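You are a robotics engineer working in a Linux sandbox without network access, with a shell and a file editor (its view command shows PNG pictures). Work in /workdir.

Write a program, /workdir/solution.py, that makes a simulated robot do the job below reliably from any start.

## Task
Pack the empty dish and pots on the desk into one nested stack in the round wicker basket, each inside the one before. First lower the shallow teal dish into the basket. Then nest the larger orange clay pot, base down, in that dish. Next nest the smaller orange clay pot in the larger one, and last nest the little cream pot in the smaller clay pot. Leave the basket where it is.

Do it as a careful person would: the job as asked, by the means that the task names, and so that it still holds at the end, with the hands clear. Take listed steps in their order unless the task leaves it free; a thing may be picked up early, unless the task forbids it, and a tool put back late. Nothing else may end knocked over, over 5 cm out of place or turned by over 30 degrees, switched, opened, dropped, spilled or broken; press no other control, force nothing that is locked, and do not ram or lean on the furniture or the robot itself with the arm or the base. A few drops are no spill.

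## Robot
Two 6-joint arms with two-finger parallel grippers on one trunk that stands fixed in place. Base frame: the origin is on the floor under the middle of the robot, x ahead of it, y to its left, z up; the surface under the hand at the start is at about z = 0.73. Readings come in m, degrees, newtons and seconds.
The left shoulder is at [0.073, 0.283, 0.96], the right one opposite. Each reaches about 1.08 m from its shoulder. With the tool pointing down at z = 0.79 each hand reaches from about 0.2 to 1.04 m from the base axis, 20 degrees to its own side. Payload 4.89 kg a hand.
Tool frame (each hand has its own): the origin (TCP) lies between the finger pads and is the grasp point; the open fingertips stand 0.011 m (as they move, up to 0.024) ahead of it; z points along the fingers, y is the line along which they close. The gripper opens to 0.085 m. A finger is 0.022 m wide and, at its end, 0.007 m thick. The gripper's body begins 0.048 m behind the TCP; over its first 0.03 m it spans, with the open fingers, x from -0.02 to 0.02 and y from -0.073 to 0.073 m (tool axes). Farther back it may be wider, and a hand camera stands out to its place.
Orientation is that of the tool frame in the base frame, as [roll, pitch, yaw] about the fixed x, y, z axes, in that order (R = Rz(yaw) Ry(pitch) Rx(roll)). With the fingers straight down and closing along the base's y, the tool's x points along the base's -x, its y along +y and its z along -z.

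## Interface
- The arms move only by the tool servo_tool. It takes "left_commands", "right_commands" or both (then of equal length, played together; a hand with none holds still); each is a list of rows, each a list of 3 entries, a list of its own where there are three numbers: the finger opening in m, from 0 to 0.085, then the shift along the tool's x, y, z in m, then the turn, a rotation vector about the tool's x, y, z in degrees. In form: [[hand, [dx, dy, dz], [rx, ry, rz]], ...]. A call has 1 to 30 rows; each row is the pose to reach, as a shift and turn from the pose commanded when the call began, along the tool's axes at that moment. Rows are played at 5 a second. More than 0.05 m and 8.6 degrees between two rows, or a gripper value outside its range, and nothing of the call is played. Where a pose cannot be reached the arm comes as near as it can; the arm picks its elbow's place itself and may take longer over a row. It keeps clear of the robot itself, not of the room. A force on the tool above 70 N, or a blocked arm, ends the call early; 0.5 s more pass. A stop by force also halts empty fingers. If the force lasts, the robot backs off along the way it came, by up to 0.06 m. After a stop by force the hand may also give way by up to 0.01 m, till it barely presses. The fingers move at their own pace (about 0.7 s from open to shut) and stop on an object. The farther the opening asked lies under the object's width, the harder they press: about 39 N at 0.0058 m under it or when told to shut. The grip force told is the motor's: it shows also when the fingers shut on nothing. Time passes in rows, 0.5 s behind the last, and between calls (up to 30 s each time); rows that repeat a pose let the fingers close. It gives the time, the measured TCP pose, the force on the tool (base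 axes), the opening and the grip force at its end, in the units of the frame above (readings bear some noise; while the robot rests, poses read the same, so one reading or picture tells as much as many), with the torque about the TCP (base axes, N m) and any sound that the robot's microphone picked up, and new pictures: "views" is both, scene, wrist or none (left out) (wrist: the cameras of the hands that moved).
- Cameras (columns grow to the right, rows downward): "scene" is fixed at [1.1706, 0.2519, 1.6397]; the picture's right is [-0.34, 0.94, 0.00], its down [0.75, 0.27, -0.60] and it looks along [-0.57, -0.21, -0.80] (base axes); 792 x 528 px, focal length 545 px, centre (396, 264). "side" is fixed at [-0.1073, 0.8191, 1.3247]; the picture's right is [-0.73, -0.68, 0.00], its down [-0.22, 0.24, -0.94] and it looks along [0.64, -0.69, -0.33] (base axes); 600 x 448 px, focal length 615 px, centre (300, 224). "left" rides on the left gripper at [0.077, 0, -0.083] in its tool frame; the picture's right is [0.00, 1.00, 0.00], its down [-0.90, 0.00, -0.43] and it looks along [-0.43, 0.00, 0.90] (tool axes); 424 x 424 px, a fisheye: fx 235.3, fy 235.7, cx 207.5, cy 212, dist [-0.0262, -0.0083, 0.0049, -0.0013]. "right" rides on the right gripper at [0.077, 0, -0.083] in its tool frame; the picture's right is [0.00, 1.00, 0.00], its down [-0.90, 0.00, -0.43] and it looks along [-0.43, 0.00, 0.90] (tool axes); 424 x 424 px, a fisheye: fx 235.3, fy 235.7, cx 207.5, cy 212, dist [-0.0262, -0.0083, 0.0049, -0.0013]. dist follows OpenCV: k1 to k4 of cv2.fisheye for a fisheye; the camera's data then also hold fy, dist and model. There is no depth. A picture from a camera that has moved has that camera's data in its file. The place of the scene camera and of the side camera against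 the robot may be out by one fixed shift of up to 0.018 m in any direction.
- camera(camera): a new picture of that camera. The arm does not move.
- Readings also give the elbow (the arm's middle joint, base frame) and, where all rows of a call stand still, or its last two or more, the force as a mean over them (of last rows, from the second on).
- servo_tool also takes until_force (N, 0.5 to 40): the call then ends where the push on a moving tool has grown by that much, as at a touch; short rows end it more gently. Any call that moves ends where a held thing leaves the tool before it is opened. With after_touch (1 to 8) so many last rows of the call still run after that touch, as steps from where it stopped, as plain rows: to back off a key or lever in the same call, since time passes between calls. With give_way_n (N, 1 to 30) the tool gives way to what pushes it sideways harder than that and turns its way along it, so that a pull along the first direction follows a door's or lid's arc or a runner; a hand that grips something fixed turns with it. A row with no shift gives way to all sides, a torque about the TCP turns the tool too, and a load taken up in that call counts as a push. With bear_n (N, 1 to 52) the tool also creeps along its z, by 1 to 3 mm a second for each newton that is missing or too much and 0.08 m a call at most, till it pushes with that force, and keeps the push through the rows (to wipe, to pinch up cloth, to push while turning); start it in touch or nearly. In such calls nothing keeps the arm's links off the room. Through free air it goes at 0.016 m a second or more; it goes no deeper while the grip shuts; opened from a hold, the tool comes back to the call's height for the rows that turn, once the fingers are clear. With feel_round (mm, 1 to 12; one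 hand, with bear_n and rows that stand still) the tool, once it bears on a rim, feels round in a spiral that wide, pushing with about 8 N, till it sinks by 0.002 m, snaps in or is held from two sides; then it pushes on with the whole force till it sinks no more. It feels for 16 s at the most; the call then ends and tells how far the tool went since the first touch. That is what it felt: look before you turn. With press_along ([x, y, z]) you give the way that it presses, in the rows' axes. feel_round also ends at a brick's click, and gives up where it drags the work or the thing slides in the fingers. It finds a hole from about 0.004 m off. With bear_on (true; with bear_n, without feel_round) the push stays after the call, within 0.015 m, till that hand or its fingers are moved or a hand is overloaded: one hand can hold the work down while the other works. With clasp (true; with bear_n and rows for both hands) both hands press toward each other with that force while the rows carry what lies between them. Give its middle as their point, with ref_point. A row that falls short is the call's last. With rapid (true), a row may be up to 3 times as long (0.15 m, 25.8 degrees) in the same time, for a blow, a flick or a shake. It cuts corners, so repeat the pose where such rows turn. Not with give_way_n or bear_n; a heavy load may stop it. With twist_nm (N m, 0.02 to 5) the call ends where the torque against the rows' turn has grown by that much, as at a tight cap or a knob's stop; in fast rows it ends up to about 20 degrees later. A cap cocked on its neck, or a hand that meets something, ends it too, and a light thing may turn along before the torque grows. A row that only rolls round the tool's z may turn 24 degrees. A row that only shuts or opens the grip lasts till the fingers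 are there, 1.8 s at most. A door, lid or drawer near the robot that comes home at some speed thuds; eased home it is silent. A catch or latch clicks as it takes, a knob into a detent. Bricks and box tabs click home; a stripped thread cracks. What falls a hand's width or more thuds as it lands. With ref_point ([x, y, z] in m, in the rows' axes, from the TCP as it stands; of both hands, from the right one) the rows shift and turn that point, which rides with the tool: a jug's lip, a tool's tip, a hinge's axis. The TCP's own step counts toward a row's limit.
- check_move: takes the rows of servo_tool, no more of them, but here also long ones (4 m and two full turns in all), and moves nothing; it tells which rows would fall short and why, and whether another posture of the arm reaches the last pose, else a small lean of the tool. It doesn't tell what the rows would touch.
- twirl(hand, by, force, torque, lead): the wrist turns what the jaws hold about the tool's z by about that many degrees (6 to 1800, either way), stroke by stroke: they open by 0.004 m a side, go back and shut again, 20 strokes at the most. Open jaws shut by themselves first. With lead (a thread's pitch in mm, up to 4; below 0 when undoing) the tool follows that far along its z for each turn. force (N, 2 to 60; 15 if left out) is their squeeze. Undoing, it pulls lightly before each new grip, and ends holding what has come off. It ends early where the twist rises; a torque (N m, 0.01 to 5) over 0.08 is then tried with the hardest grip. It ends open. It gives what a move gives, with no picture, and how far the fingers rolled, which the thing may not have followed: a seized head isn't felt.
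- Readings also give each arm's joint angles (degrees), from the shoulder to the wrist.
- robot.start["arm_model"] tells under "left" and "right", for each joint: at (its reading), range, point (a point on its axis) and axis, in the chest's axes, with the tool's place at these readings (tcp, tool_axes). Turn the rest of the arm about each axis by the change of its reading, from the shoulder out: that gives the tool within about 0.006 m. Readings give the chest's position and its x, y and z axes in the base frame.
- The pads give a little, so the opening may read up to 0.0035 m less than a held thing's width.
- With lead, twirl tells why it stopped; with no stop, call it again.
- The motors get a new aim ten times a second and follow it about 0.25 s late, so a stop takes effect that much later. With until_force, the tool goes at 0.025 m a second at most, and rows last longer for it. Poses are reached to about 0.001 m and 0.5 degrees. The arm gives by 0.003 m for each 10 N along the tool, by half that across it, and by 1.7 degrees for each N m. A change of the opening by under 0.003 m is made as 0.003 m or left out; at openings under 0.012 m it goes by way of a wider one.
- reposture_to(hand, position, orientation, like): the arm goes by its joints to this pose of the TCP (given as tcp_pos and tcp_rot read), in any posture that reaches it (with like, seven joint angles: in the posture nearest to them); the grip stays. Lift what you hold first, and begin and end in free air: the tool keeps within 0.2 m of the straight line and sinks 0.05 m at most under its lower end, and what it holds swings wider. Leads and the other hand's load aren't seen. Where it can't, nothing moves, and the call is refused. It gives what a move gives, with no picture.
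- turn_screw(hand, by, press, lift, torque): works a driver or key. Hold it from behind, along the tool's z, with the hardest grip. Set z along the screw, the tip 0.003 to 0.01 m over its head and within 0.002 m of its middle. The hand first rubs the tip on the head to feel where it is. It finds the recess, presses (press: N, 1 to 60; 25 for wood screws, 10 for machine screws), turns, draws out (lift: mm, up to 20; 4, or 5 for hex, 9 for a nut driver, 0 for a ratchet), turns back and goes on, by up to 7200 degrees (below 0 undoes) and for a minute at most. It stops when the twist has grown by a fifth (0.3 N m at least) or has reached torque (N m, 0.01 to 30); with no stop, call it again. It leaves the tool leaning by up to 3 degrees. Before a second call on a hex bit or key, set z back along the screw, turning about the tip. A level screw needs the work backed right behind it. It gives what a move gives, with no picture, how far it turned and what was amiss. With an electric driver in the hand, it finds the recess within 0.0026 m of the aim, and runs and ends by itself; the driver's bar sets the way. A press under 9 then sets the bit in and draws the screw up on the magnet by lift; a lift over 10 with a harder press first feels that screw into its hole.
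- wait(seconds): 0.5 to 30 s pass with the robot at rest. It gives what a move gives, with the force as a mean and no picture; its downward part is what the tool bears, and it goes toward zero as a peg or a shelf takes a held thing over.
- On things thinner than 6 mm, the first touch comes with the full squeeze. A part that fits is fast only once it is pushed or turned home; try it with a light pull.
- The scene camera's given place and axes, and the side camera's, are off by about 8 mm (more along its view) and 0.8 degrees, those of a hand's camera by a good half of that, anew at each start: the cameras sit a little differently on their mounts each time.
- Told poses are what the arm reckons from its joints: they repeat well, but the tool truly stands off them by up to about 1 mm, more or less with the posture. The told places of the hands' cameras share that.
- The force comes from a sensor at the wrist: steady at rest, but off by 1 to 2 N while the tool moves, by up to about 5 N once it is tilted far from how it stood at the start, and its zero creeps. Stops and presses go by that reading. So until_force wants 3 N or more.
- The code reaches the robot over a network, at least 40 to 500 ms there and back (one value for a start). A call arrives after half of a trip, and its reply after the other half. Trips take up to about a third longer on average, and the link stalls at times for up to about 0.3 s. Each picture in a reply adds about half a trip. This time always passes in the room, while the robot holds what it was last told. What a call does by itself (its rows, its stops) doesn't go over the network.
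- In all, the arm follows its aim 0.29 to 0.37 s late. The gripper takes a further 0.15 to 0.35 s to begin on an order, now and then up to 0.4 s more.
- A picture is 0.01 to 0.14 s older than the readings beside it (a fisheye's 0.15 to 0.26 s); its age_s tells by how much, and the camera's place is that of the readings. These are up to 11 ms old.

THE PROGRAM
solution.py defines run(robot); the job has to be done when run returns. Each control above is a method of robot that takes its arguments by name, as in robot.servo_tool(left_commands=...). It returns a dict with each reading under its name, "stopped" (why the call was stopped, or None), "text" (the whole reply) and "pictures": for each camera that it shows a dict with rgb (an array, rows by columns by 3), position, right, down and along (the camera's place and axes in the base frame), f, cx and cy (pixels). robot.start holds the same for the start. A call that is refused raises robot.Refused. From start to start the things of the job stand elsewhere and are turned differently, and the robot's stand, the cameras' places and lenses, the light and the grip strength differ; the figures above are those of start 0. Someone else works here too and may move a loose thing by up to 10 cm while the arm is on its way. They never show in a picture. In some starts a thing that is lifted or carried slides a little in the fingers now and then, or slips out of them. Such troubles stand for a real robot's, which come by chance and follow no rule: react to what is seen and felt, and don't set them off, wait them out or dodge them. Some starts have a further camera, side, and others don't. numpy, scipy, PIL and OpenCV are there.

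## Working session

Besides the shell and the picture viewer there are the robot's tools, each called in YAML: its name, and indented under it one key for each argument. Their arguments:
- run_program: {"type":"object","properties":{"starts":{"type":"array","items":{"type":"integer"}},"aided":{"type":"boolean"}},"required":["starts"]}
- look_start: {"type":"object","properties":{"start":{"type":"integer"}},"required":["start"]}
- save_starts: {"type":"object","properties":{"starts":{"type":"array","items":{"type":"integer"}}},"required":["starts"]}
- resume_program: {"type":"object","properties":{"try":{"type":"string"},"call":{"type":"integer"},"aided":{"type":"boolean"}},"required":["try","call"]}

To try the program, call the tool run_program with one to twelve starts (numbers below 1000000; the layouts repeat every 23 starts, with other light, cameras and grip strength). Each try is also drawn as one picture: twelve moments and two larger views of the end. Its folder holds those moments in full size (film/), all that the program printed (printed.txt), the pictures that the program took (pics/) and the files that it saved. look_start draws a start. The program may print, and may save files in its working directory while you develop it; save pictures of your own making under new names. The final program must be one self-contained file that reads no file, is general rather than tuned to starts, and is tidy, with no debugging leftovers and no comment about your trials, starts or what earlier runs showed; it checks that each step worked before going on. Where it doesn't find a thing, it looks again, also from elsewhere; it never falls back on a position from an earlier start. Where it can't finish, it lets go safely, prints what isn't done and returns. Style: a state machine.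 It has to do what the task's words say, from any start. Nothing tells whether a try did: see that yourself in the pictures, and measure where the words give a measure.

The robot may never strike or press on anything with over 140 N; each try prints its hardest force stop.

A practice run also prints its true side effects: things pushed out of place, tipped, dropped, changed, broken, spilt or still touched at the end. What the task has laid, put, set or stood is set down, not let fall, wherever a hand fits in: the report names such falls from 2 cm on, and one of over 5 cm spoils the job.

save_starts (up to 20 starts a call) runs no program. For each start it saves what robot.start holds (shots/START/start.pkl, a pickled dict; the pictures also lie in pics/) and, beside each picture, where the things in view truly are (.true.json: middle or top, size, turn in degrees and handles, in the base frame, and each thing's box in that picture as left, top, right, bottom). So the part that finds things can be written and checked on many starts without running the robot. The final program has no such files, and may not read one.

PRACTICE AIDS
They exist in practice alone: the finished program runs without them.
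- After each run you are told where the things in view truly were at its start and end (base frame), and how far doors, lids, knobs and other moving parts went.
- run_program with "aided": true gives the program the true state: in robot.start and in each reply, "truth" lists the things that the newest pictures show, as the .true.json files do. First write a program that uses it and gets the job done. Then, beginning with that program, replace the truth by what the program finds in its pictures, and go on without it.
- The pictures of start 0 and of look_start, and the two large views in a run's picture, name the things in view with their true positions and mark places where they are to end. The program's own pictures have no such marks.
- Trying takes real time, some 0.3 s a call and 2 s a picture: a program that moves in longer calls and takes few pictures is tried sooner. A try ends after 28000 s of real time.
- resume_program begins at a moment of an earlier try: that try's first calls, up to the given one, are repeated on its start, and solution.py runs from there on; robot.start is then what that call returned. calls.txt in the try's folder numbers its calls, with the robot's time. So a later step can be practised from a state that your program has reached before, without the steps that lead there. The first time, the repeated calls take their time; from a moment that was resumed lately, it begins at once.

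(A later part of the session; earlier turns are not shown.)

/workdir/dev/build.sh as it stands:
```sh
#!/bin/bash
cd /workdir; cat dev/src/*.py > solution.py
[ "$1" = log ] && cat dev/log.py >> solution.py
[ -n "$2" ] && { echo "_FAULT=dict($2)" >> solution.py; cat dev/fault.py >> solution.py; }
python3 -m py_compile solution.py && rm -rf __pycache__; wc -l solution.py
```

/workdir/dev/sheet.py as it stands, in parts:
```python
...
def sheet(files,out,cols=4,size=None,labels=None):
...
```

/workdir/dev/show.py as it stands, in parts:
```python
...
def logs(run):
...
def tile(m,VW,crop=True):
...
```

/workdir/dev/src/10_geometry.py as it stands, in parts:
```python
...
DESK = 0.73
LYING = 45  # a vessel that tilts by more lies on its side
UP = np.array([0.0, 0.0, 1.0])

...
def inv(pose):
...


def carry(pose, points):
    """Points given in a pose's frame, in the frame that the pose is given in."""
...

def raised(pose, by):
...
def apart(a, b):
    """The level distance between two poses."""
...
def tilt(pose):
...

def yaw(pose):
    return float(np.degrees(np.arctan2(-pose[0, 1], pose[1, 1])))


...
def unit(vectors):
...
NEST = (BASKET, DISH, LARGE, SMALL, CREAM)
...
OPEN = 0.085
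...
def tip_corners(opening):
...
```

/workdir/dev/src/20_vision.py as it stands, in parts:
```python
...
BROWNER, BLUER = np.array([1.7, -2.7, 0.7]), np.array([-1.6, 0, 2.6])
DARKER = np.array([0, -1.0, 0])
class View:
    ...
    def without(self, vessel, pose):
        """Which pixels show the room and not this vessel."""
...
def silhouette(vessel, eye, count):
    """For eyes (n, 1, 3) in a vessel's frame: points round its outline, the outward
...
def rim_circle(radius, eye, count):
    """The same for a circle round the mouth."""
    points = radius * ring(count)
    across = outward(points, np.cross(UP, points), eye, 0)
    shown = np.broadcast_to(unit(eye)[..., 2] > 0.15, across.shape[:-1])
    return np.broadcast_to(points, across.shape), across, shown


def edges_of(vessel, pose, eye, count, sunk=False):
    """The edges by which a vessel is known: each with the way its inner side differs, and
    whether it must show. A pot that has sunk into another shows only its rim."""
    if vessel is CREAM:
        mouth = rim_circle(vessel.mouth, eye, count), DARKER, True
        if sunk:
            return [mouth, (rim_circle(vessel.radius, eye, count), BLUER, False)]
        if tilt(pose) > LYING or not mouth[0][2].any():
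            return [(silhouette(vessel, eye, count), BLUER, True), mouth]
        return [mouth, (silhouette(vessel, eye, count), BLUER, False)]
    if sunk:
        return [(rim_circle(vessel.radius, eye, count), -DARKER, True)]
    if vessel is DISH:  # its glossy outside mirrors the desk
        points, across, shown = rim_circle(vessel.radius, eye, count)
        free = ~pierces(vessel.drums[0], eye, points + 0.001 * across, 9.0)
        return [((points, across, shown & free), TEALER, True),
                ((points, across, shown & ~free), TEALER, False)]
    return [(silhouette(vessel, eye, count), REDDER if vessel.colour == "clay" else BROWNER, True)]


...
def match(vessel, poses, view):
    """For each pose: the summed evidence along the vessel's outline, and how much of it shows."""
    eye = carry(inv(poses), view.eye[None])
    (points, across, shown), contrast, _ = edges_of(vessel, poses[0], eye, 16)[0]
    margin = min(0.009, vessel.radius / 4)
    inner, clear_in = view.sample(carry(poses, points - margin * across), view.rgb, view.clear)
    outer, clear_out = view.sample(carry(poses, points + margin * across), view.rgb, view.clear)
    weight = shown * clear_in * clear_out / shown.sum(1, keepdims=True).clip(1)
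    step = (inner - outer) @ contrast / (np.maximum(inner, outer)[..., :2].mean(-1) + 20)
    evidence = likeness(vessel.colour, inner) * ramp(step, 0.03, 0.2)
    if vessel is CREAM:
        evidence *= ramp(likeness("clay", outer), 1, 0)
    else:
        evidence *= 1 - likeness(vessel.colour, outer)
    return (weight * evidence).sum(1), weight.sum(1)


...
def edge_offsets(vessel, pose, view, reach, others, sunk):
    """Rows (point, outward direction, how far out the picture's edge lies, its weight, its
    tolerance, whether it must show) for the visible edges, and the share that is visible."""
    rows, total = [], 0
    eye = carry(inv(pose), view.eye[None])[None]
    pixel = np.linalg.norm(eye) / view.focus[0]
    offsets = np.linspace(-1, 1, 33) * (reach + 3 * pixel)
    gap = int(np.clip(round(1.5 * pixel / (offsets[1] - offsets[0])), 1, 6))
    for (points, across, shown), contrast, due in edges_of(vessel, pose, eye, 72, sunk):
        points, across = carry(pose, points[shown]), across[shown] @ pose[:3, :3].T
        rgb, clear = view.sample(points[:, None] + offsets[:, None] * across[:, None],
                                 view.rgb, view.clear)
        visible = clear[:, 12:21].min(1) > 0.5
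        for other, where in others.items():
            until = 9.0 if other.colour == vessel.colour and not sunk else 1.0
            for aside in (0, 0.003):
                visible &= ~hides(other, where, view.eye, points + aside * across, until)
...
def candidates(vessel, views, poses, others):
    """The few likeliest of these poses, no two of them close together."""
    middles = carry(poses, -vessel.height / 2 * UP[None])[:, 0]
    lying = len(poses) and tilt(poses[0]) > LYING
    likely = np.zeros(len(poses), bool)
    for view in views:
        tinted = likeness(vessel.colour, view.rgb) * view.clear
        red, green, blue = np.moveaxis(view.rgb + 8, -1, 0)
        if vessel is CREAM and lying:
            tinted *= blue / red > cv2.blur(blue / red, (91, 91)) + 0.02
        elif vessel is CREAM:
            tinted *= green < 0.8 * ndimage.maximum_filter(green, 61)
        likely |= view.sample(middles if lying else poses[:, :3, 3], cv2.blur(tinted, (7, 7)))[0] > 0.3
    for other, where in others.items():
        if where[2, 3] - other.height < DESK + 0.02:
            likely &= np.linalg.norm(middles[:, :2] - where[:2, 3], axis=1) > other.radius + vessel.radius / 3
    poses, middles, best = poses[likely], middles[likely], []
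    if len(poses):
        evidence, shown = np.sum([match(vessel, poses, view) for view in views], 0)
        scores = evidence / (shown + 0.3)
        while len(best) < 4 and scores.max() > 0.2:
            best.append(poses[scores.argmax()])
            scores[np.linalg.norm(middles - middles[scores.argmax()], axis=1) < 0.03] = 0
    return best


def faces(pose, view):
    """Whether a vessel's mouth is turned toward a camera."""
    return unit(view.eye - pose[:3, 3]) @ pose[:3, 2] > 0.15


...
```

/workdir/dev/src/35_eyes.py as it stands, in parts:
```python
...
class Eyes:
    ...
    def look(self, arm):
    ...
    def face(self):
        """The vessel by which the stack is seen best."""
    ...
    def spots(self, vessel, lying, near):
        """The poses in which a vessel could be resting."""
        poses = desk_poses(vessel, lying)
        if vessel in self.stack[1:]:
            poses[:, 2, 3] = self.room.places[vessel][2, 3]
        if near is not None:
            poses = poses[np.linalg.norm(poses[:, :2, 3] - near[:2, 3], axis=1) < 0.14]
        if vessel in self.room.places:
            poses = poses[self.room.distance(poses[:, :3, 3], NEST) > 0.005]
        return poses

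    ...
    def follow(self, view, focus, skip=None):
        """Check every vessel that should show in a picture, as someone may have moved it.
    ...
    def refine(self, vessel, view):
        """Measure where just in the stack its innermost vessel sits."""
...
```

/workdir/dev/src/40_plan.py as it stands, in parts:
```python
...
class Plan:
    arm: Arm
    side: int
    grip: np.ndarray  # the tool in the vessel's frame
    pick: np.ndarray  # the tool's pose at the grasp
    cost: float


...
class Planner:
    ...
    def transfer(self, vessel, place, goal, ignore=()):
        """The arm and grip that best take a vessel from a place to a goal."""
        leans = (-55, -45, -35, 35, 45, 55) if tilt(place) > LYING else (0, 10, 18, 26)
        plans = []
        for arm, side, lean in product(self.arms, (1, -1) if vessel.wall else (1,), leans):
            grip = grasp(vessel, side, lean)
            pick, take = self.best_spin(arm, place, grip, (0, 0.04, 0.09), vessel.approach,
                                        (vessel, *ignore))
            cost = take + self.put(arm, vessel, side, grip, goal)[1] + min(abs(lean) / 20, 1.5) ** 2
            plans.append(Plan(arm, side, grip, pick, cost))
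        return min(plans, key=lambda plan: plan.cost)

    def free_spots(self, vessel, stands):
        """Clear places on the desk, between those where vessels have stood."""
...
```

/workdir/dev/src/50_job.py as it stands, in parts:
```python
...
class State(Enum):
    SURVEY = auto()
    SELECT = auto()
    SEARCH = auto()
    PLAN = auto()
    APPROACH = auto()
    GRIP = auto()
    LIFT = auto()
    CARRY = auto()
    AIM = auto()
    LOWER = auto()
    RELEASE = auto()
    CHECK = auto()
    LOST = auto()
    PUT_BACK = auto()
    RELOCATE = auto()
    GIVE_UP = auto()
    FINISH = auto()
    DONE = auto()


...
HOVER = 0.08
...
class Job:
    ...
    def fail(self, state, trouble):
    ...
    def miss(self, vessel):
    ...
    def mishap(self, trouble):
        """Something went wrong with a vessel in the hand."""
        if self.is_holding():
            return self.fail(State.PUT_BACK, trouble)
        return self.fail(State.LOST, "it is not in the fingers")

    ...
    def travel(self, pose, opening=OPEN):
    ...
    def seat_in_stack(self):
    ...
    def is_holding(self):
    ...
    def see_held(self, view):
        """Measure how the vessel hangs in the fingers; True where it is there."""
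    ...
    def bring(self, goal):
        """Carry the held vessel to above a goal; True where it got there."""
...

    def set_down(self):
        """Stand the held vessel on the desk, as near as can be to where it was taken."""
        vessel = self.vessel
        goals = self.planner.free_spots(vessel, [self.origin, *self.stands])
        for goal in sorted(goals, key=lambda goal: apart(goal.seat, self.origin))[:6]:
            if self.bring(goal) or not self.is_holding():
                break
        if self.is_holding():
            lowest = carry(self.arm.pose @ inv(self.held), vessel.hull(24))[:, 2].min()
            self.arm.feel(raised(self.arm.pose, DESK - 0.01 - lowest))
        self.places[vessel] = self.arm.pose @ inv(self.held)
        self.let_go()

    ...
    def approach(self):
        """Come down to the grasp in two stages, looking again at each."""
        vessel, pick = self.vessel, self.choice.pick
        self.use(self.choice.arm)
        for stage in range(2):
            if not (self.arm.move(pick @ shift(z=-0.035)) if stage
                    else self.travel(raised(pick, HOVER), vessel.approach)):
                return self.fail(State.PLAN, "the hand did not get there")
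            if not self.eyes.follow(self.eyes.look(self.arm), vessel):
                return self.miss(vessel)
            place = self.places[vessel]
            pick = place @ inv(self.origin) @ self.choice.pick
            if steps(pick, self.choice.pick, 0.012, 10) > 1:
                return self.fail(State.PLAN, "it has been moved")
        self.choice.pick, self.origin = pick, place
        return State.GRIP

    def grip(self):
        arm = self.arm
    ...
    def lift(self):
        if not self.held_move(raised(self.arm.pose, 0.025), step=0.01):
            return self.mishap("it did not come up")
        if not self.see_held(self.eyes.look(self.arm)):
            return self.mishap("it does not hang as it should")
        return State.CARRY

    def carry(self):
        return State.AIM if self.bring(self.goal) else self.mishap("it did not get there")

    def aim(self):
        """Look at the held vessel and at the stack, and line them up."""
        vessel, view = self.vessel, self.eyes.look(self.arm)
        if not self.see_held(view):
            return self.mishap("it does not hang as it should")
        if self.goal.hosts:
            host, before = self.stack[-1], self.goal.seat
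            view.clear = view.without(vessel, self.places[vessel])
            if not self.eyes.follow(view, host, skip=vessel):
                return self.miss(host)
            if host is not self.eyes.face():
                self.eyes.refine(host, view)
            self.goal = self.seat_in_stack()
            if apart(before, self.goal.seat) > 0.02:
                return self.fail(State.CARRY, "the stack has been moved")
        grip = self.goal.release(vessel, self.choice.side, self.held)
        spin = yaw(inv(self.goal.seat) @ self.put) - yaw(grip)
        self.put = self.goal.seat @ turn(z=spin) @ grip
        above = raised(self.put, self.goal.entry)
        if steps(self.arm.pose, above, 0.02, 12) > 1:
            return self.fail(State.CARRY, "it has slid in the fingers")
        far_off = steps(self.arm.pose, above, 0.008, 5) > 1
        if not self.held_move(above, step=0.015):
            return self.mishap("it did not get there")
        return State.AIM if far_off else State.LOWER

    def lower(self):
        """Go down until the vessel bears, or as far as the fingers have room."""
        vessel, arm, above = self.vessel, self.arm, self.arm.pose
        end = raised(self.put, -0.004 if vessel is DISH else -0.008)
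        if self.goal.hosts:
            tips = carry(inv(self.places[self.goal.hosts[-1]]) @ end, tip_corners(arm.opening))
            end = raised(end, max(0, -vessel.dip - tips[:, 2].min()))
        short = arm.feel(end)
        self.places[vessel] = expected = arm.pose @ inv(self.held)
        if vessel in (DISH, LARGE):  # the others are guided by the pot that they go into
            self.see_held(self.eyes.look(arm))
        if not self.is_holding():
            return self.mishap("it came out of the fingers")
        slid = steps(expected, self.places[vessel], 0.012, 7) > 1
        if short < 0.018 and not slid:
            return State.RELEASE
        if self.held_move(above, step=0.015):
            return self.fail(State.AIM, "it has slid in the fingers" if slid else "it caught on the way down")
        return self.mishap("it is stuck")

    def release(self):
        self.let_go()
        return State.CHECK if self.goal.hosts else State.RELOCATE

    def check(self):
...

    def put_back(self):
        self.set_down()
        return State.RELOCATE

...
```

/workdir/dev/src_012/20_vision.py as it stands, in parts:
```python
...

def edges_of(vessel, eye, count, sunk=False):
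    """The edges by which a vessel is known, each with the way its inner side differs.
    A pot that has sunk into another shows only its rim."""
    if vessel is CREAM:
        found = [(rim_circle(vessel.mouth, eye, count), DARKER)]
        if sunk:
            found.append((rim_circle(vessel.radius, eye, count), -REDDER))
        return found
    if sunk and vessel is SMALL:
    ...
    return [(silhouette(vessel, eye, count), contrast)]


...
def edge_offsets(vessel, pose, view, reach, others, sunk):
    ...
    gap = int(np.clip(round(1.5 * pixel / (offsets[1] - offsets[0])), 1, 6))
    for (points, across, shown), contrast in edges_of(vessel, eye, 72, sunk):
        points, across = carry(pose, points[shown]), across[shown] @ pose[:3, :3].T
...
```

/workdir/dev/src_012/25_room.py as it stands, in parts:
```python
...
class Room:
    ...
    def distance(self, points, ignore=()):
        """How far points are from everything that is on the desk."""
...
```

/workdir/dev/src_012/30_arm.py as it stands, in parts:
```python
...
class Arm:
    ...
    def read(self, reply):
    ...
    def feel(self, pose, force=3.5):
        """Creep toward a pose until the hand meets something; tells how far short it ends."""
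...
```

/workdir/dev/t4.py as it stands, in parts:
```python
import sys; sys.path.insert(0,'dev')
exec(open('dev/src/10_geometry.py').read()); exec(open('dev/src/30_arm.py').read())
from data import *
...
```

run_program:
  starts: [5,13,20]
  aided: true

```text
start 5: the program ran to its end; ended at 534 s after 228 calls; force stops 0; side effects: none; picture: runs/016_start5/film.png
truly, at the start (base frame, m): sorting dish middle [0.762, 0.329, 0.748], turned -90.0 degrees; wicker pot middle [0.846, -0.023, 0.766], turned -78.0 degrees; clay flower pot middle [0.617, -0.248, 0.781], turned -18.0 degrees; clay flower pot middle [0.6, 0.319, 0.771], turned -20.0 degrees; brush pot middle [0.602, -0.025, 0.765], turned 147.0 degrees; printer scan key middle [0.857, 0.288, 0.922], slid to -0.0 (shut 0.0, open 0.002); printer copy key middle [0.857, 0.324, 0.922], slid to -0.0 (shut 0.0, open 0.002); printer power key middle [0.857, 0.36, 0.922], slid to -0.0 (shut 0.0, open 0.002); computer mouse middle [0.779, -0.274, 0.747], turned -86.0 degrees
truly, at the end (base frame, m): sorting dish middle [0.843, -0.025, 0.753], turned -151.0 degrees; wicker pot middle [0.842, -0.025, 0.766], turned -77.0 degrees; clay flower pot middle [0.843, -0.026, 0.801], turned 77.0 degrees; clay flower pot middle [0.842, -0.026, 0.808], turned -72.0 degrees; brush pot middle [0.842, -0.026, 0.809], turned 54.0 degrees; pencil case middle [0.61, -0.44, 0.759]
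truly, parts that move: printer scan key slides from 0 (shut) to 2 (open) mm: -0 at the start, -0 to -0 on the way, -0 at the end; printer copy key slides from 0 (shut) to 2 (open) mm: -0 at the start, -0 to -0 on the way, -0 at the end; printer power key slides from 0 (shut) to 2 (open) mm: -0 at the start, -0 to -0 on the way, -0 at the end; ink hatch turns from 0 (shut) to 95 (open) degrees: -0 at the start, -0 to -0 on the way, -0 at the end; printer output flap turns from 0 (shut) to 90 (open) degrees: 0 at the start, 0 to 0 on the way, 0 at the end; keyboard space key slides from 0 (shut) to 2 (open) mm: -0 at the start, -0 to -0 on the way, -0 at the end; keyboard z key slides from 0 (shut) to 2 (open) mm: -0 at the start, -0 to -0 on the way, -0 at the end; keyboard print key slides from 0 (shut) to 2 (open) mm: -0 at the start, -0 to -0 on the way, -0 at the end

start 13: the program ran to its end; ended at 241 s after 90 calls; force stops 0; side effects: none; picture: runs/016_start13/film.png
truly, at the start (base frame, m): sorting dish middle [0.882, 0.162, 0.748], turned -149.0 degrees; wicker pot middle [0.869, -0.02, 0.766], turned 12.0 degrees; clay flower pot middle [0.64, -0.117, 0.781], turned 6.0 degrees; clay flower pot middle [0.755, 0.343, 0.771], turned -45.0 degrees; brush pot middle [0.69, 0.153, 0.765], turned -85.0 degrees; pencil case middle [0.66, -0.39, 0.759]; computer mouse middle [0.829, -0.224, 0.747], turned -86.0 degrees; printer scan key middle [0.907, 0.338, 0.922], slid to -0.0 (shut 0.0, open 0.002); printer copy key middle [0.907, 0.374, 0.922], slid to -0.0 (shut 0.0, open 0.002)
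truly, at the end (base frame, m): sorting dish middle [0.866, -0.023, 0.753], turned -131.0 degrees; wicker pot middle [0.865, -0.024, 0.766], turned 13.0 degrees; clay flower pot middle [0.368, -0.056, 0.051], turned 97.0 degrees; clay flower pot middle [0.755, 0.343, 0.771], turned -45.0 degrees; brush pot middle [0.69, 0.153, 0.765], turned -85.0 degrees; pencil case middle [0.66, -0.39, 0.759]
truly, parts that move: printer scan key slides from 0 (shut) to 2 (open) mm: -0 at the start, -0 to -0 on the way, -0 at the end; printer copy key slides from 0 (shut) to 2 (open) mm: -0 at the start, -0 to -0 on the way, -0 at the end; printer power key slides from 0 (shut) to 2 (open) mm: -0 at the start, -0 to -0 on the way, -0 at the end; ink hatch turns from 0 (shut) to 95 (open) degrees: -0 at the start, -0 to -0 on the way, -0 at the end; printer output flap turns from 0 (shut) to 90 (open) degrees: 0 at the start, 0 to 0 on the way, 0 at the end; keyboard space key slides from 0 (shut) to 2 (open) mm: -0 at the start, -0 to -0 on the way, -0 at the end; keyboard save key slides from 0 (shut) to 2 (open) mm: -0 at the start, -0 to -0 on the way, -0 at the end; keyboard z key slides from 0 (shut) to 2 (open) mm: -0 at the start, -0 to -0 on the way, -0 at the end

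start 20: the program ran to its end; ended at 490 s after 213 calls; force stops 0; side effects: none; picture: runs/016_start20/film.png
truly, at the start (base frame, m): sorting dish middle [0.954, 0.189, 0.748], turned -66.0 degrees; wicker pot middle [0.905, -0.008, 0.766], turned -27.0 degrees; clay flower pot middle [0.698, -0.143, 0.781], turned -162.0 degrees; clay flower pot middle [0.796, 0.274, 0.771], turned -15.0 degrees; brush pot middle [0.763, 0.14, 0.765], turned 26.0 degrees
truly, at the end (base frame, m): sorting dish middle [0.902, -0.009, 0.753], turned -86.0 degrees; wicker pot middle [0.902, -0.009, 0.766], turned -28.0 degrees; clay flower pot middle [0.902, -0.008, 0.801], turned 149.0 degrees; clay flower pot middle [0.903, -0.007, 0.808], turned 32.0 degrees; brush pot middle [0.902, -0.008, 0.809], turned 68.0 degrees; pencil case middle [0.71, -0.39, 0.759]
truly, parts that move: printer scan key slides from 0 (shut) to 2 (open) mm: -0 at the start, -0 to -0 on the way, -0 at the end; printer copy key slides from 0 (shut) to 2 (open) mm: -0 at the start, -0 to -0 on the way, -0 at the end; printer power key slides from 0 (shut) to 2 (open) mm: -0 at the start, -0 to -0 on the way, -0 at the end; ink hatch turns from 0 (shut) to 95 (open) degrees: -0 at the start, -0 to -0 on the way, -0 at the end; printer output flap turns from 0 (shut) to 90 (open) degrees: 0 at the start, 0 to 0 on the way, 0 at the end; keyboard mail key slides from 0 (shut) to 2 (open) mm: -0 at the start, -0 to -0 on the way, -0 at the end; keyboard print key slides from 0 (shut) to 2 (open) mm: -0 at the start, -0 to -0 on the way, -0 at the end; keyboard space key slides from 0 (shut) to 2 (open) mm: -0 at the start, -0 to -0 on the way, -0 at the end
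```

```bash
cd /workdir && python3 dev/summ.py 016 | sed 's/; the commanded.*//' | cut -c1-260
```

```text
016_start5 ['228', '533.6'] D14/t0 L0/t1 S25/t4 C25/t3 | approach:L:4:q0.67 lift:L:3:q0.69 aim:S:5:q0.92 aim:C:1:q0.60
       FAULT topple L 0.0
       larger clay pot: the larger clay pot is not seen where it should be
       FAULT topple S 0.0
       smaller clay pot: the smaller clay pot is not seen where it should be
       smaller clay pot: the fingers met something
       smaller clay pot: the fingers met something
       smaller clay pot: the fingers met something
       FAULT topple C 0.0
       cream pot: the cream pot is not seen where it should be
       cream pot: it does not hang as it should
016_start13 ['90', '241.1'] D15/t0 | approach:L:729:q0.27
       FAULT topple L 0.0
       larger clay pot: the larger clay pot is not seen where it should be
       larger clay pot: the larger clay pot is not seen where it should be
       larger clay pot: the larger clay pot cannot be found
       Not nested: larger clay pot, smaller clay pot, cream pot (the larger clay pot cannot be found).
016_start20 ['213', '490.3'] D14/t0 L0/t0 S27/t2 C26/t2 | approach:C:2:q0.65 lift:C:1:q0.43
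       FAULT topple L 0.1
       larger clay pot: the larger clay pot is not seen where it should be
       smaller clay pot: it has been moved
       FAULT topple S 0.0
       smaller clay pot: the smaller clay pot is not seen where it should be
       FAULT topple C 2.1
       cream pot: the cream pot is not seen where it should be
       cream pot: it does not hang as it should
```

```bash
cd /workdir && f(){ sed 's/ f\[[^]]*\]//; s/  */ /g' | cut -c1-135; }; grep -A8 FAULT runs/016_start13/log.txt | f; echo; grep -A27 "FAULT topple S" runs/016_start5/log.txt | grep -v "^smaller" | f; echo;  grep -A17 "FAULT topple C" runs/016_start5/log.txt | f
```

```text
FAULT topple L 0.0
 51 124.5 lost L [0.445, -0.106, 0.134] t106 err[191, -12, 681] t56 w61.2 
larger clay pot: the larger clay pot is not seen where it should be
 52 124.5 relocate L [0.219, -0.034, 0.14] t137 err[376, -94, 642] t0 q0.18/1.00 w61.2 
 69 171.6 search L [0.368, -0.056, 0.051] t0 err[337, -307, 729] t77 q0.32/0.38 w85.1 
 69 171.6 plan w85.1 right cost 2.49 side -1 tooltilt 42 roll -6 hosts 0
larger clay pot: the larger clay pot is not seen where it should be
 72 185.7 approach L [0.368, -0.056, 0.051] t0 err[337, -307, 729] t77 q0.27/0.78 w36.4 
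larger clay pot: the larger clay pot cannot be found

FAULT topple S 0.0
108 249.6 lost S [0.56, 0.299, 0.766] t83 err[43, 19, 40] t56 w55.1 
109 249.6 relocate S [0.56, 0.299, 0.766] t83 err[10, 27, 5] t0 q0.29/1.00 w55.1 
117 270.2 search S [0.56, 0.299, 0.766] t83 err[-4, -3, 4] t77 q0.70/0.49 w85.3 
117 270.2 plan w85.3 left cost 2.30 side 1 tooltilt 40 roll -23 hosts 0
122 286.8 approach S [0.56, 0.299, 0.766] t83 err[-1, -1, 3] t77 q0.77/0.80 w29.9 
124 290.4 grip S [0.565, 0.299, 0.766] t83 err[-6, -1, 3] t77 w29.9 
124 290.4 plan w29.9 left cost 2.28 side 1 tooltilt 40 roll -14 hosts 0
128 297.8 approach S [0.565, 0.299, 0.766] t83 err[-2, -1, 3] t77 q0.86/0.79 w29.9 
130 301.4 grip S [0.567, 0.3, 0.766] t83 err[-4, -2, 3] t77 w29.9 
130 301.4 plan w29.9 left cost 2.28 side 1 tooltilt 40 roll -15 hosts 0
134 309.1 approach S [0.567, 0.3, 0.766] t83 err[-1, -1, 2] t77 q0.86/0.80 w29.9 
136 312.5 grip S [0.568, 0.3, 0.766] t83 err[-2, -1, 2] t77 w29.9 
136 312.5 plan w29.9 left cost 2.28 side 1 tooltilt 40 roll -18 hosts 0
140 320.2 approach S [0.568, 0.3, 0.766] t83 err[0, -1, 2] t77 q0.87/0.80 w29.9 
142 325.9 grip S [0.567, 0.303, 0.769] t76 err[1, -4, -1] t77 w12.2 
144 328.1 lift S [0.563, 0.305, 0.792] t75 err[-2, -4, 3] t76 q0.95/0.62 w11.6 
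145 334.1 carry S [0.6, 0.325, 0.818] t7 err[0, -5, 3] t0 w11.6 
147 336.1 aim S [0.6, 0.325, 0.816] t6 err[0, -5, 5] t0 q0.92/0.62 | L [0.843, -0.025, 0.801] t1 err[1, 1, 0] t1 w11.6 
148 339.2 lower S [0.6, 0.324, 0.774] t5 err[0, -5, 5] t0 | L [0.843, -0.025, 0.801] t1 err[1, 1, 0] t1 w11.6 dz 8.5
151 346.2 release S [0.602, 0.326, 0.771] t0 err[-2, -7, 8] t0 | L [0.843, -0.025, 0.801] t1 err[1, 1, 0] t1 w23.1 
152 346.2 relocate S [0.602, 0.326, 0.771] t0 err[1, 1, 0] t0 q1.00/0.71 w23.1 
152 346.2 plan w23.1 right cost 0.05 side 1 tooltilt 15 roll 20 hosts 3
157 361.0 approach S [0.602, 0.326, 0.771] t0 err[1, 1, 0] t0 q1.00/0.90 w30.3 

FAULT topple C 0.0
183 418.2 lost C [0.627, 0.041, 0.755] t90 err[-22, -65, 47] t55 w85.3 
cream pot: the cream pot is not seen where it should be
184 418.2 relocate C [0.627, 0.041, 0.755] t90 err[-15, -93, 10] t0 q0.16/1.00 w85.3 
192 438.6 search C [0.627, 0.041, 0.755] t90 err[0, 0, 0] t90 q0.29/0.91 w85.3 
192 438.6 plan w85.3 left cost 2.70 side 1 tooltilt 45 roll -63 hosts 0
197 458.4 approach C [0.627, 0.041, 0.755] t90 err[1, 2, 0] t90 q0.86/1.00 w77.9 
199 463.8 grip C [0.627, 0.041, 0.755] t90 err[1, 2, 0] t90 w51.7 
201 465.9 lift C [0.626, 0.041, 0.78] t90 err[1, 1, 0] t86 q1.00/0.73 w51.7 
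203 474.9 carry C [0.656, 0.093, 0.813] t3 err[-1, -1, 1] t0 w51.7 
cream pot: it does not hang as it should
204 474.9 aim C [0.656, 0.093, 0.813] t3 err[-1, -1, 1] t0 q0.60/0.76 | S [0.842, -0.025, 0.808] t4 err[1, 0, 0] t3 w51.7 
209 487.2 put_back C [0.643, 0.076, 0.765] t0 err[1, -2, 3] t0 w58.1 
210 487.2 relocate C [0.643, 0.076, 0.765] t0 err[1, 0, 0] t0 q0.92/1.00 w58.1 
210 487.2 plan w58.1 right cost 0.28 side 1 tooltilt 10 roll 0 hosts 4
215 501.1 approach C [0.643, 0.076, 0.765] t0 err[2, 0, 0] t0 q0.91/1.00 w77.9 
217 506.6 grip C [0.643, 0.076, 0.765] t0 err[2, 0, 0] t0 w49.6 
219 508.7 lift C [0.643, 0.076, 0.79] t0 err[1, 0, 0] t1 q0.96/0.62 w49.6 
```

```bash
cd /workdir && f(){ sed 's/ f\[[^]]*\]//; s/  */ /g' | cut -c1-105; }; for r in 5 20; do grep -E "(search|approach|grip|lift|aim|lower) +[LS] .* t([4-9][0-9]) err" runs/016_start$r/log.txt | grep -v " 1[234][0-9] 3\|122 28" | f; done | grep -v "^ *1[12][0-9] 2[789]" ; grep -A12 "FAULT topple C" runs/016_start20/log.txt | f; cd dev; python3 - <<'E'
from show import *
ims=[]
for run,st,v in [('016_start5','approach','S'),('016_start5','approach','L'),('016_start20','approach','C'),('016_start20','lift','C'),('016_start5','aim','C'),('016_start13','search','L')]:
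    M,VW=logs(run); ms=[m for m in M if m['state']==st and m['v']==v and m['cur']==v and (tilt(m['guess'])>45 or st=='aim')]
    m=max(ms,key=lambda m:m['support']*m['seen']) if st=='search' else ms[1 if st=='approach' else 0]
    ims.append(tile(m,VW,st!='search'))
sheet(ims,'out/a.jpg',3,(480,480))
E
```

```text
 60 147.6 search L [0.573, -0.305, 0.776] t81 err[-1, -1, 4] t77 q0.41/1.00 w85.3 
 64 157.8 approach L [0.572, -0.306, 0.776] t81 err[-3, 4, 4] t77 q0.67/0.82 w35.7 
 66 163.1 grip L [0.572, -0.309, 0.781] t75 err[-3, 7, -1] t77 w11.2 
 68 165.3 lift L [0.571, -0.309, 0.806] t75 err[-3, 3, 3] t77 q0.69/0.60 w11.2 
130 301.4 grip S [0.567, 0.3, 0.766] t83 err[-4, -2, 3] t77 w29.9 
134 309.1 approach S [0.567, 0.3, 0.766] t83 err[-1, -1, 2] t77 q0.86/0.80 w29.9 
136 312.5 grip S [0.568, 0.3, 0.766] t83 err[-2, -1, 2] t77 w29.9 
140 320.2 approach S [0.568, 0.3, 0.766] t83 err[0, -1, 2] t77 q0.87/0.80 w29.9 
142 325.9 grip S [0.567, 0.303, 0.769] t76 err[1, -4, -1] t77 w12.2 
144 328.1 lift S [0.563, 0.305, 0.792] t75 err[-2, -4, 3] t76 q0.95/0.62 w11.6 
 60 143.2 search L [0.694, -0.109, 0.778] t79 err[-1, -1, 2] t77 q0.31/1.00 w85.3 
 64 154.5 approach L [0.694, -0.108, 0.778] t79 err[-2, 0, 1] t77 q1.00/0.94 w35.9 
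 66 160.0 grip L [0.693, -0.109, 0.779] t76 err[-1, 1, 0] t77 w12.7 
 68 162.1 lift L [0.693, -0.11, 0.805] t77 err[-1, 1, 0] t75 q0.99/0.79 w12.7 
130 291.5 grip S [0.767, 0.317, 0.77] t75 err[-4, -1, -1] t77 w10.0 
132 293.5 lift S [0.766, 0.314, 0.794] t72 err[-3, 0, 2] t76 q0.92/0.62 w9.7 
FAULT topple C 2.1
171 380.1 lost C [0.714, 0.205, 0.755] t90 err[48, -65, 47] t55 w85.3 
cream pot: the cream pot is not seen where it should be
172 380.1 relocate C [0.714, 0.205, 0.755] t90 err[63, -89, 10] t0 q0.02/1.00 w85.3 
180 399.8 search C [0.714, 0.205, 0.755] t90 err[-3, 1, 0] t90 q0.45/0.54 w85.3 
180 399.8 plan w85.3 left cost 2.76 side 1 tooltilt 45 roll 54 hosts 0
185 420.3 approach C [0.714, 0.205, 0.755] t90 err[1, 2, -1] t90 q0.65/1.00 w78.3 
187 425.8 grip C [0.717, 0.206, 0.755] t90 err[-2, 1, -1] t90 w51.3 
cream pot: it does not hang as it should
189 427.9 lift C [0.716, 0.205, 0.779] t90 err[0, 1, 1] t90 q0.43/0.68 w51.3 
194 444.8 put_back C [0.69, 0.236, 0.765] t0 err[4, 0, 2] t0 w57.5 
195 444.8 relocate C [0.69, 0.236, 0.765] t0 err[-1, 0, 0] t0 q1.00/1.00 w57.5 
195 444.8 plan w57.5 right cost 0.83 side 1 tooltilt 18 roll -2 hosts 4
```

View /workdir/dev/out/a.jpg

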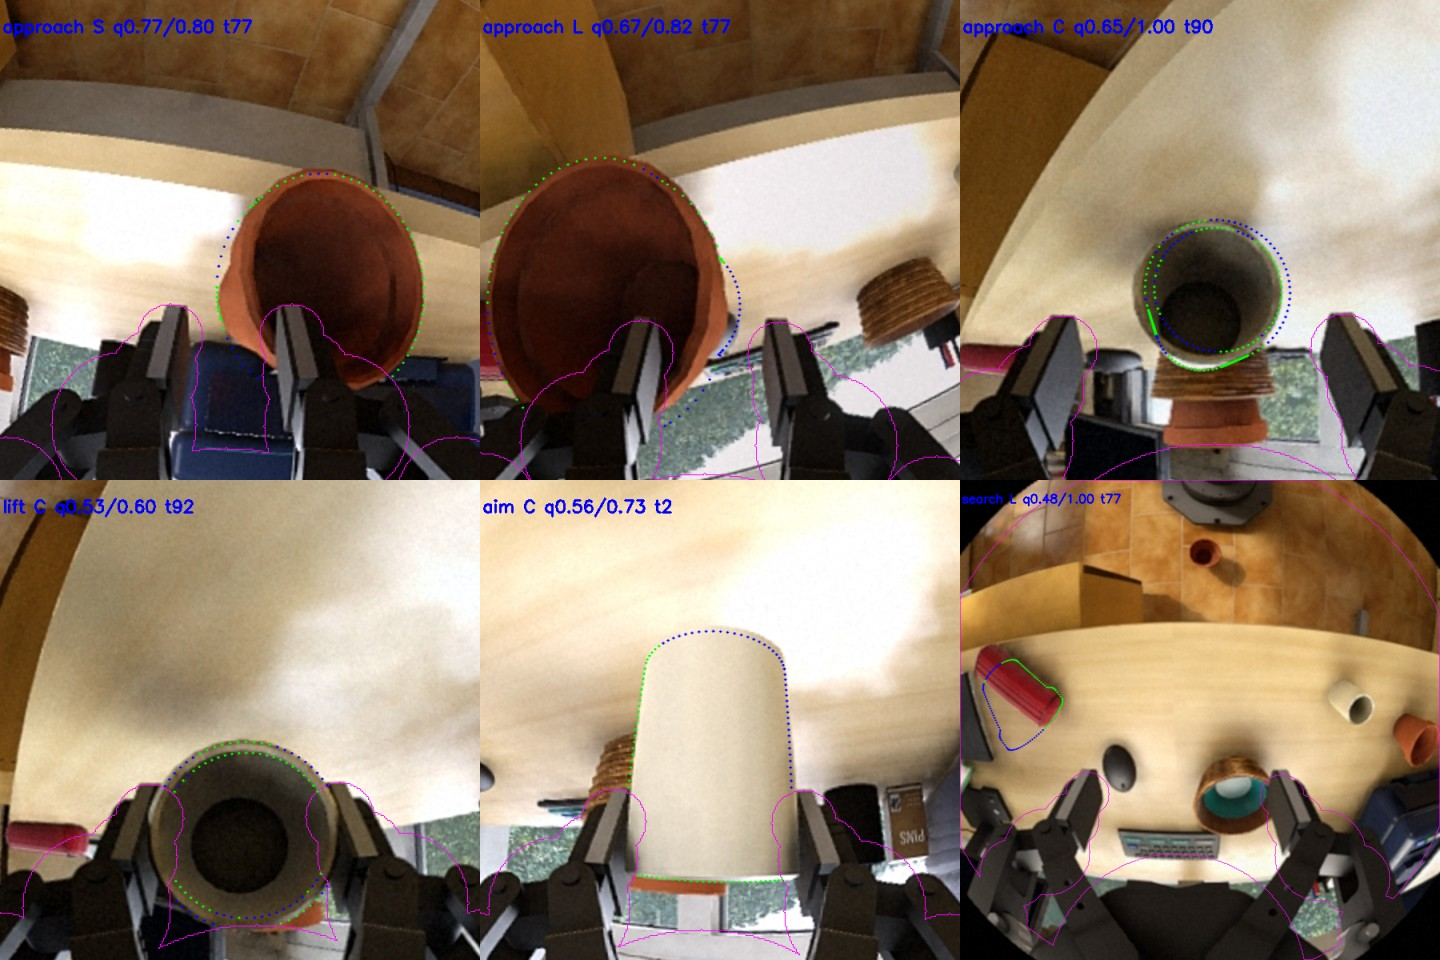

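```bash
cd /workdir/dev && cat > ed.py <<'E'
def sub(path,old,new,count=1):
    s=open(path).read(); assert s.count(old)>=1,(path,old); open(path,'w').write(s.replace(old,new,count))
def between(path,a,b,new):
    s=open(path).read(); i=s.index(a); j=s.index(b,i); open(path,'w').write(s[:i]+new+s[j:])
E
python3 - <<'E'
from ed import *
p='src/20_vision.py'
sub(p,"def edges_of(vessel, pose, eye, count, sunk=False):","def edges_of(vessel, eye, count, sunk=False):")
between(p,"        mouth = rim_circle(vessel.mouth","    if sunk:\n        return [(rim_circle(vessel.radius, eye, count), -DARKER",'''        mouth = rim_circle(vessel.mouth, eye, count)
        outside = rim_circle(vessel.radius, eye, count) if sunk else silhouette(vessel, eye, count)
        return [(mouth, DARKER, True), (outside, BLUER, not mouth[2].any())]
''')
sub(p,"(points, across, shown), contrast, _ = edges_of(vessel, poses[0], eye, 16)[0]","(points, across, shown), contrast, _ = edges_of(vessel, eye, 16)[-1 if is_lying(poses[0]) else 0]")
sub(p,"edges_of(vessel, pose, eye, 72, sunk)","edges_of(vessel, eye, 72, sunk)")
sub(p,"len(poses) and tilt(poses[0]) > LYING","len(poses) and is_lying(poses[0])")
sub(p,"unit(eye)[..., 2] > 0.15","unit(eye)[..., 2] > 0.2")
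sub(p,"@ pose[:3, 2] > 0.15","@ pose[:3, 2] > 0.2")
p='src/10_geometry.py'
sub(p,"LYING = 45  # a vessel that tilts by more lies on its side\n","")
sub(p,"def yaw(pose):","def is_lying(pose):\n    return tilt(pose) > 45\n\n\ndef yaw(pose):")
import re,glob
for f in glob.glob('src/*.py'):
    s=open(f).read(); s=re.sub(r"tilt\((\w+)\) > LYING",r"is_lying(\1)",s); s=re.sub(r"tilt\((\w+)\) < LYING",r"not is_lying(\1)",s); open(f,'w').write(s)
p='src/35_eyes.py'
sub(p,"            poses = poses[self.room.distance(poses[:, :3, 3], NEST) > 0.005]\n","            axis = np.outer((0, 0.5, 1) if lying else (0,), -vessel.height * UP)\n            poses = poses[self.room.distance(carry(poses, axis), NEST).min(1) > 0.005]\n")
p='src/40_plan.py'
sub(p,"    pick: np.ndarray  # the tool's pose at the grasp\n","    pick: np.ndarray  # the tool's pose at the grasp\n    opening: float    # of the fingers on the way in\n")
sub(p,"        leans = (-55, -45, -35, 35, 45, 55) if is_lying(place) else (0, 10, 18, 26)\n","        leans, opening = (0, 10, 18, 26), vessel.approach\n        if is_lying(place):\n            leans, opening = (-55, -45, -35, 35, 45, 55), min(opening + 0.016, OPEN)\n")
sub(p,"(0, 0.04, 0.09), vessel.approach,\n                                        (vessel, *ignore))","(0, 0.04, 0.09), opening, (vessel, *ignore))")
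sub(p,"Plan(arm, side, grip, pick, cost)","Plan(arm, side, grip, pick, opening, cost)")
p='src/50_job.py'
s=open(p).read().replace('PUT_BACK','SET_DOWN').replace('def put_back(self):\n        self.set_down()','def set_down(self):\n        self.stand_on_desk()').replace('            self.set_down()','            self.stand_on_desk()'); open(p,'w').write(s)
between(p,"    def set_down(self):\n        \"\"\"Stand","        if self.is_holding():\n            lowest",'''    def stand_on_desk(self):
        """Stand the held vessel where planned, else as near as can be to where it was taken."""
        vessel = self.vessel
        goals = sorted(self.planner.free_spots(vessel, self.stands),
                       key=lambda goal: apart(goal.seat, self.origin))
        for goal in ([] if self.goal.hosts else [self.goal]) + goals[:8]:
            if self.bring(goal) or not self.is_holding():
                break
''')
sub(p,"self.travel(raised(pick, HOVER), vessel.approach)","self.travel(raised(pick, HOVER), self.choice.opening)")
sub(p,"        self.choice.pick, self.origin = pick, place\n","        self.choice.pick, self.origin = pick, place\n        if not is_lying(place):\n            self.stands.append(place)\n")
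between(p,"        if not self.see_held(self.eyes.look(self.arm)):","    def carry(self)",'''        seen = self.see_held(self.eyes.look(self.arm))
        if self.is_holding() and not self.goal.hosts:
            return State.SET_DOWN
        return State.CARRY if seen else self.mishap("it does not hang as it should")

''')
between(p,"        if self.goal.hosts:\n            host, before","        grip = self.goal.release",'''        host, before = self.stack[-1], self.goal.seat
        view.clear = view.without(vessel, self.places[vessel])
        if not self.eyes.follow(view, host, skip=vessel):
            return self.miss(host)
        if host is not self.eyes.face():
            self.eyes.refine(host, view)
        self.goal = self.seat_in_stack()
        if apart(before, self.goal.seat) > 0.02:
            return self.fail(State.CARRY, "the stack has been moved")
''')
between(p,"        if self.goal.hosts:\n            tips","        short = arm.feel(end)",'''        tips = carry(inv(self.places[self.stack[-1]]) @ end, tip_corners(arm.opening))
        end = raised(end, max(0, -vessel.dip - tips[:, 2].min()))
''')
sub(p,"        return State.CHECK if self.goal.hosts else State.RELOCATE\n","        return State.CHECK\n")
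E
grep -n "LYING" src/*.py; python3 t13.py C 016 | tail -4; cd ..; dev/build.sh log "over='DLSC'"
```

```text
016_start20 lift C [-2.  1.  9.] q0.78/0.68 t113/90
016_start5 aim C [ 2. -1.  1.] q0.57/0.73 t2/3
C 9 err med 1.5 max 9.6 zbias 1.3 q 0.91/0.57 tilt 23.3 seen 0.62
1360 solution.py
```

run_program:
  starts: [2,9,17]
  aided: true

```text
start 2: the program ran to its end; ended at 246 s after 116 calls; force stops 0; side effects: bead dish was dropped, not set down; picture: runs/017_start2/film.png
truly, at the start (base frame, m): sorting dish middle [0.842, 0.082, 0.748], turned -178.0 degrees; wicker pot middle [0.886, -0.09, 0.766], turned 52.0 degrees; clay flower pot middle [0.66, -0.23, 0.781], turned -90.0 degrees; clay flower pot middle [0.647, 0.126, 0.771], turned -19.0 degrees; brush pot middle [0.682, -0.059, 0.765], turned 98.0 degrees; printer scan key middle [0.907, 0.288, 0.922], slid to -0.0 (shut 0.0, open 0.002)
truly, at the end (base frame, m): sorting dish middle [0.887, -0.118, 0.753], turned -147.0 degrees; wicker pot middle [0.887, -0.119, 0.765], turned 53.0 degrees; clay flower pot middle [0.892, -0.125, 0.799], turned -119.0 degrees; clay flower pot middle [0.892, -0.125, 0.796], turned -74.0 degrees; brush pot middle [0.892, -0.126, 0.797], turned 84.0 degrees; pencil case middle [0.66, -0.44, 0.759]
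truly, parts that move: printer scan key slides from 0 (shut) to 2 (open) mm: -0 at the start, -0 to -0 on the way, -0 at the end; printer copy key slides from 0 (shut) to 2 (open) mm: -0 at the start, -0 to -0 on the way, -0 at the end; printer power key slides from 0 (shut) to 2 (open) mm: -0 at the start, -0 to -0 on the way, -0 at the end; ink hatch turns from 0 (shut) to 95 (open) degrees: -0 at the start, -0 to -0 on the way, -0 at the end; printer output flap turns from 0 (shut) to 90 (open) degrees: 0 at the start, 0 to 0 on the way, 0 at the end; keyboard space key slides from 0 (shut) to 2 (open) mm: -0 at the start, -0 to -0 on the way, -0 at the end; keyboard z key slides from 0 (shut) to 2 (open) mm: -0 at the start, -0 to -0 on the way, -0 at the end; keyboard print key slides from 0 (shut) to 2 (open) mm: -0 at the start, -0 to -0 on the way, -0 at the end

start 9: the program ran to its end; ended at 198 s after 110 calls; force stops 0; side effects: bead dish was dropped, not set down; picture: runs/017_start9/film.png
truly, at the start (base frame, m): sorting dish middle [0.873, 0.094, 0.748], turned -156.0 degrees; wicker pot middle [0.853, -0.087, 0.766], turned -174.0 degrees; clay flower pot middle [0.687, -0.282, 0.781], turned 175.0 degrees; clay flower pot middle [0.706, 0.209, 0.771], turned -87.0 degrees; brush pot middle [0.657, -0.115, 0.765], turned -164.0 degrees; pencil case middle [0.66, -0.44, 0.759]; computer mouse middle [0.829, -0.274, 0.747], turned -86.0 degrees; printer scan key middle [0.907, 0.288, 0.922], slid to -0.0 (shut 0.0, open 0.002); printer copy key middle [0.907, 0.324, 0.922], slid to -0.0 (shut 0.0, open 0.002); printer power key middle [0.907, 0.36, 0.922], slid to -0.0 (shut 0.0, open 0.002)
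truly, at the end (base frame, m): sorting dish middle [0.838, -0.066, 0.753], turned 155.0 degrees; wicker pot middle [0.839, -0.066, 0.765], turned -173.0 degrees; clay flower pot middle [0.84, -0.075, 0.799], turned 174.0 degrees; clay flower pot middle [0.84, -0.079, 0.805], turned -71.0 degrees; brush pot middle [0.841, -0.081, 0.806], turned -172.0 degrees; pencil case middle [0.66, -0.44, 0.759]
truly, parts that move: printer scan key slides from 0 (shut) to 2 (open) mm: -0 at the start, -0 to -0 on the way, -0 at the end; printer copy key slides from 0 (shut) to 2 (open) mm: -0 at the start, -0 to -0 on the way, -0 at the end; printer power key slides from 0 (shut) to 2 (open) mm: -0 at the start, -0 to -0 on the way, -0 at the end; ink hatch turns from 0 (shut) to 95 (open) degrees: -0 at the start, -0 to -0 on the way, -0 at the end; printer output flap turns from 0 (shut) to 90 (open) degrees: 0 at the start, 0 to 0 on the way, 0 at the end; keyboard space key slides from 0 (shut) to 2 (open) mm: -0 at the start, -0 to -0 on the way, -0 at the end; keyboard z key slides from 0 (shut) to 2 (open) mm: -0 at the start, -0 to -0 on the way, -0 at the end; keyboard print key slides from 0 (shut) to 2 (open) mm: -0 at the start, -0 to -0 on the way, -0 at the end

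start 17: the program ran to its end; ended at 229 s after 108 calls; force stops 0; side effects: bead dish was dropped, not set down; picture: runs/017_start17/film.png
truly, at the start (base frame, m): sorting dish middle [0.762, 0.332, 0.748], turned -164.0 degrees; wicker pot middle [0.905, -0.043, 0.766], turned 46.0 degrees; clay flower pot middle [0.716, -0.201, 0.781], turned 160.0 degrees; clay flower pot middle [0.69, 0.2, 0.771], turned -90.0 degrees; brush pot middle [0.793, 0.128, 0.765], turned 132.0 degrees; pencil case middle [0.71, -0.39, 0.759]
truly, at the end (base frame, m): sorting dish middle [0.901, -0.041, 0.753], turned -171.0 degrees; wicker pot middle [0.9, -0.042, 0.765], turned 55.0 degrees; clay flower pot middle [0.897, -0.049, 0.8], turned 156.0 degrees; clay flower pot middle [0.896, -0.053, 0.805], turned -153.0 degrees; brush pot middle [0.895, -0.054, 0.806], turned 131.0 degrees; pencil case middle [0.71, -0.39, 0.759]
truly, parts that move: printer scan key slides from 0 (shut) to 2 (open) mm: -0 at the start, -0 to -0 on the way, -0 at the end; printer copy key slides from 0 (shut) to 2 (open) mm: -0 at the start, -0 to -0 on the way, -0 at the end; printer power key slides from 0 (shut) to 2 (open) mm: -0 at the start, -0 to -0 on the way, -0 at the end; ink hatch turns from 0 (shut) to 95 (open) degrees: -0 at the start, -0 to -0 on the way, -0 at the end; printer output flap turns from 0 (shut) to 90 (open) degrees: 0 at the start, 0 to 0 on the way, 0 at the end; keyboard mail key slides from 0 (shut) to 2 (open) mm: -0 at the start, -0 to -0 on the way, -0 at the end; keyboard print key slides from 0 (shut) to 2 (open) mm: -0 at the start, -0 to -0 on the way, -0 at the end; keyboard space key slides from 0 (shut) to 2 (open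) mm: -0 at the start, -0 to -0 on the way, -0 at the end
```

```bash
cd /workdir && python3 dev/summ.py 017 | sed 's/; the commanded.*//' | cut -c1-260; grep -h " check " runs/017_*/log.txt | sed 's/ |.*//; s/  */ /g'
```

```text
017_start2 ['116', '246.0'] L0/t1 | check:L:14:q1.00 approach:L:7:q0.89 check:L:7:q1.00 aim:S:5:q0.71 check:S:5:qNone
       FAULT over D
       FAULT over L
       larger clay pot: it sits askew
       larger clay pot: it has been moved
       larger clay pot: it has been moved
       FAULT over S
       FAULT over C
017_start9 ['110', '198.4'] L0/t1 | check:L:1:q0.46 check:L:6:q0.98 aim:L:5:q0.95 check:S:6:q1.00 check:L:6:q0.98 aim:S:7:q0.94 check:C:8:q0.26 check:S:6:qNone
       FAULT over D
       FAULT over L
       larger clay pot: it sits askew
       FAULT over S
       FAULT over C
017_start17 ['108', '228.7'] L0/t2 | aim:D:3:q0.00 check:S:6:q1.00 check:L:11:q1.00 aim:S:5:q0.96 check:S:6:qNone
       FAULT over D
       FAULT over L
       larger clay pot: it sits askew
       FAULT over S
       FAULT over C
 36 85.9 check D [0.906, -0.046, 0.753] t0 err[3, 1, -2] t1 q1.00/1.00
 56 127.2 check L [0.898, -0.037, 0.8] t17 err[1, 1, 0] t18 q0.75/1.00
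 73 159.6 check L [0.901, -0.042, 0.801] t2 err[1, 1, 0] t1 q1.00/0.95
 90 191.1 check S [0.897, -0.053, 0.805] t15 err[-1, -6, 0] t4 q1.00/1.00
107 222.6 check C [0.895, -0.054, 0.806] t15 err[-1, -4, 3] t8 q1.00/1.00
 37 90.0 check D [0.881, -0.113, 0.753] t0 err[0, 0, -2] t1 q1.00/1.00
 56 124.6 check L [0.881, -0.121, 0.8] t13 err[-14, -1, 13] t12 q1.00/1.00
 81 172.8 check L [0.887, -0.119, 0.801] t1 err[0, 1, -1] t1 q0.99/0.99
 98 206.8 check S [0.892, -0.123, 0.797] t16 err[1, -4, -1] t10 q0.90/1.00
115 240.0 check C [0.892, -0.126, 0.797] t17 err[0, -3, 1] t11 q1.00/1.00
 37 79.8 check D [0.839, -0.069, 0.753] t0 err[2, 0, -3] t1 q1.00/1.00
 56 108.7 check L [0.845, -0.073, 0.799] t17 err[0, 0, -1] t15 q0.46/1.00
 73 136.5 check L [0.84, -0.067, 0.801] t1 err[6, -2, -4] t6 q0.98/0.92
 90 163.7 check S [0.838, -0.073, 0.807] t8 err[6, -2, -3] t6 q1.00/0.82
109 192.6 check C [0.841, -0.081, 0.806] t16 err[1, -8, -1] t3 q0.26/1.00
```

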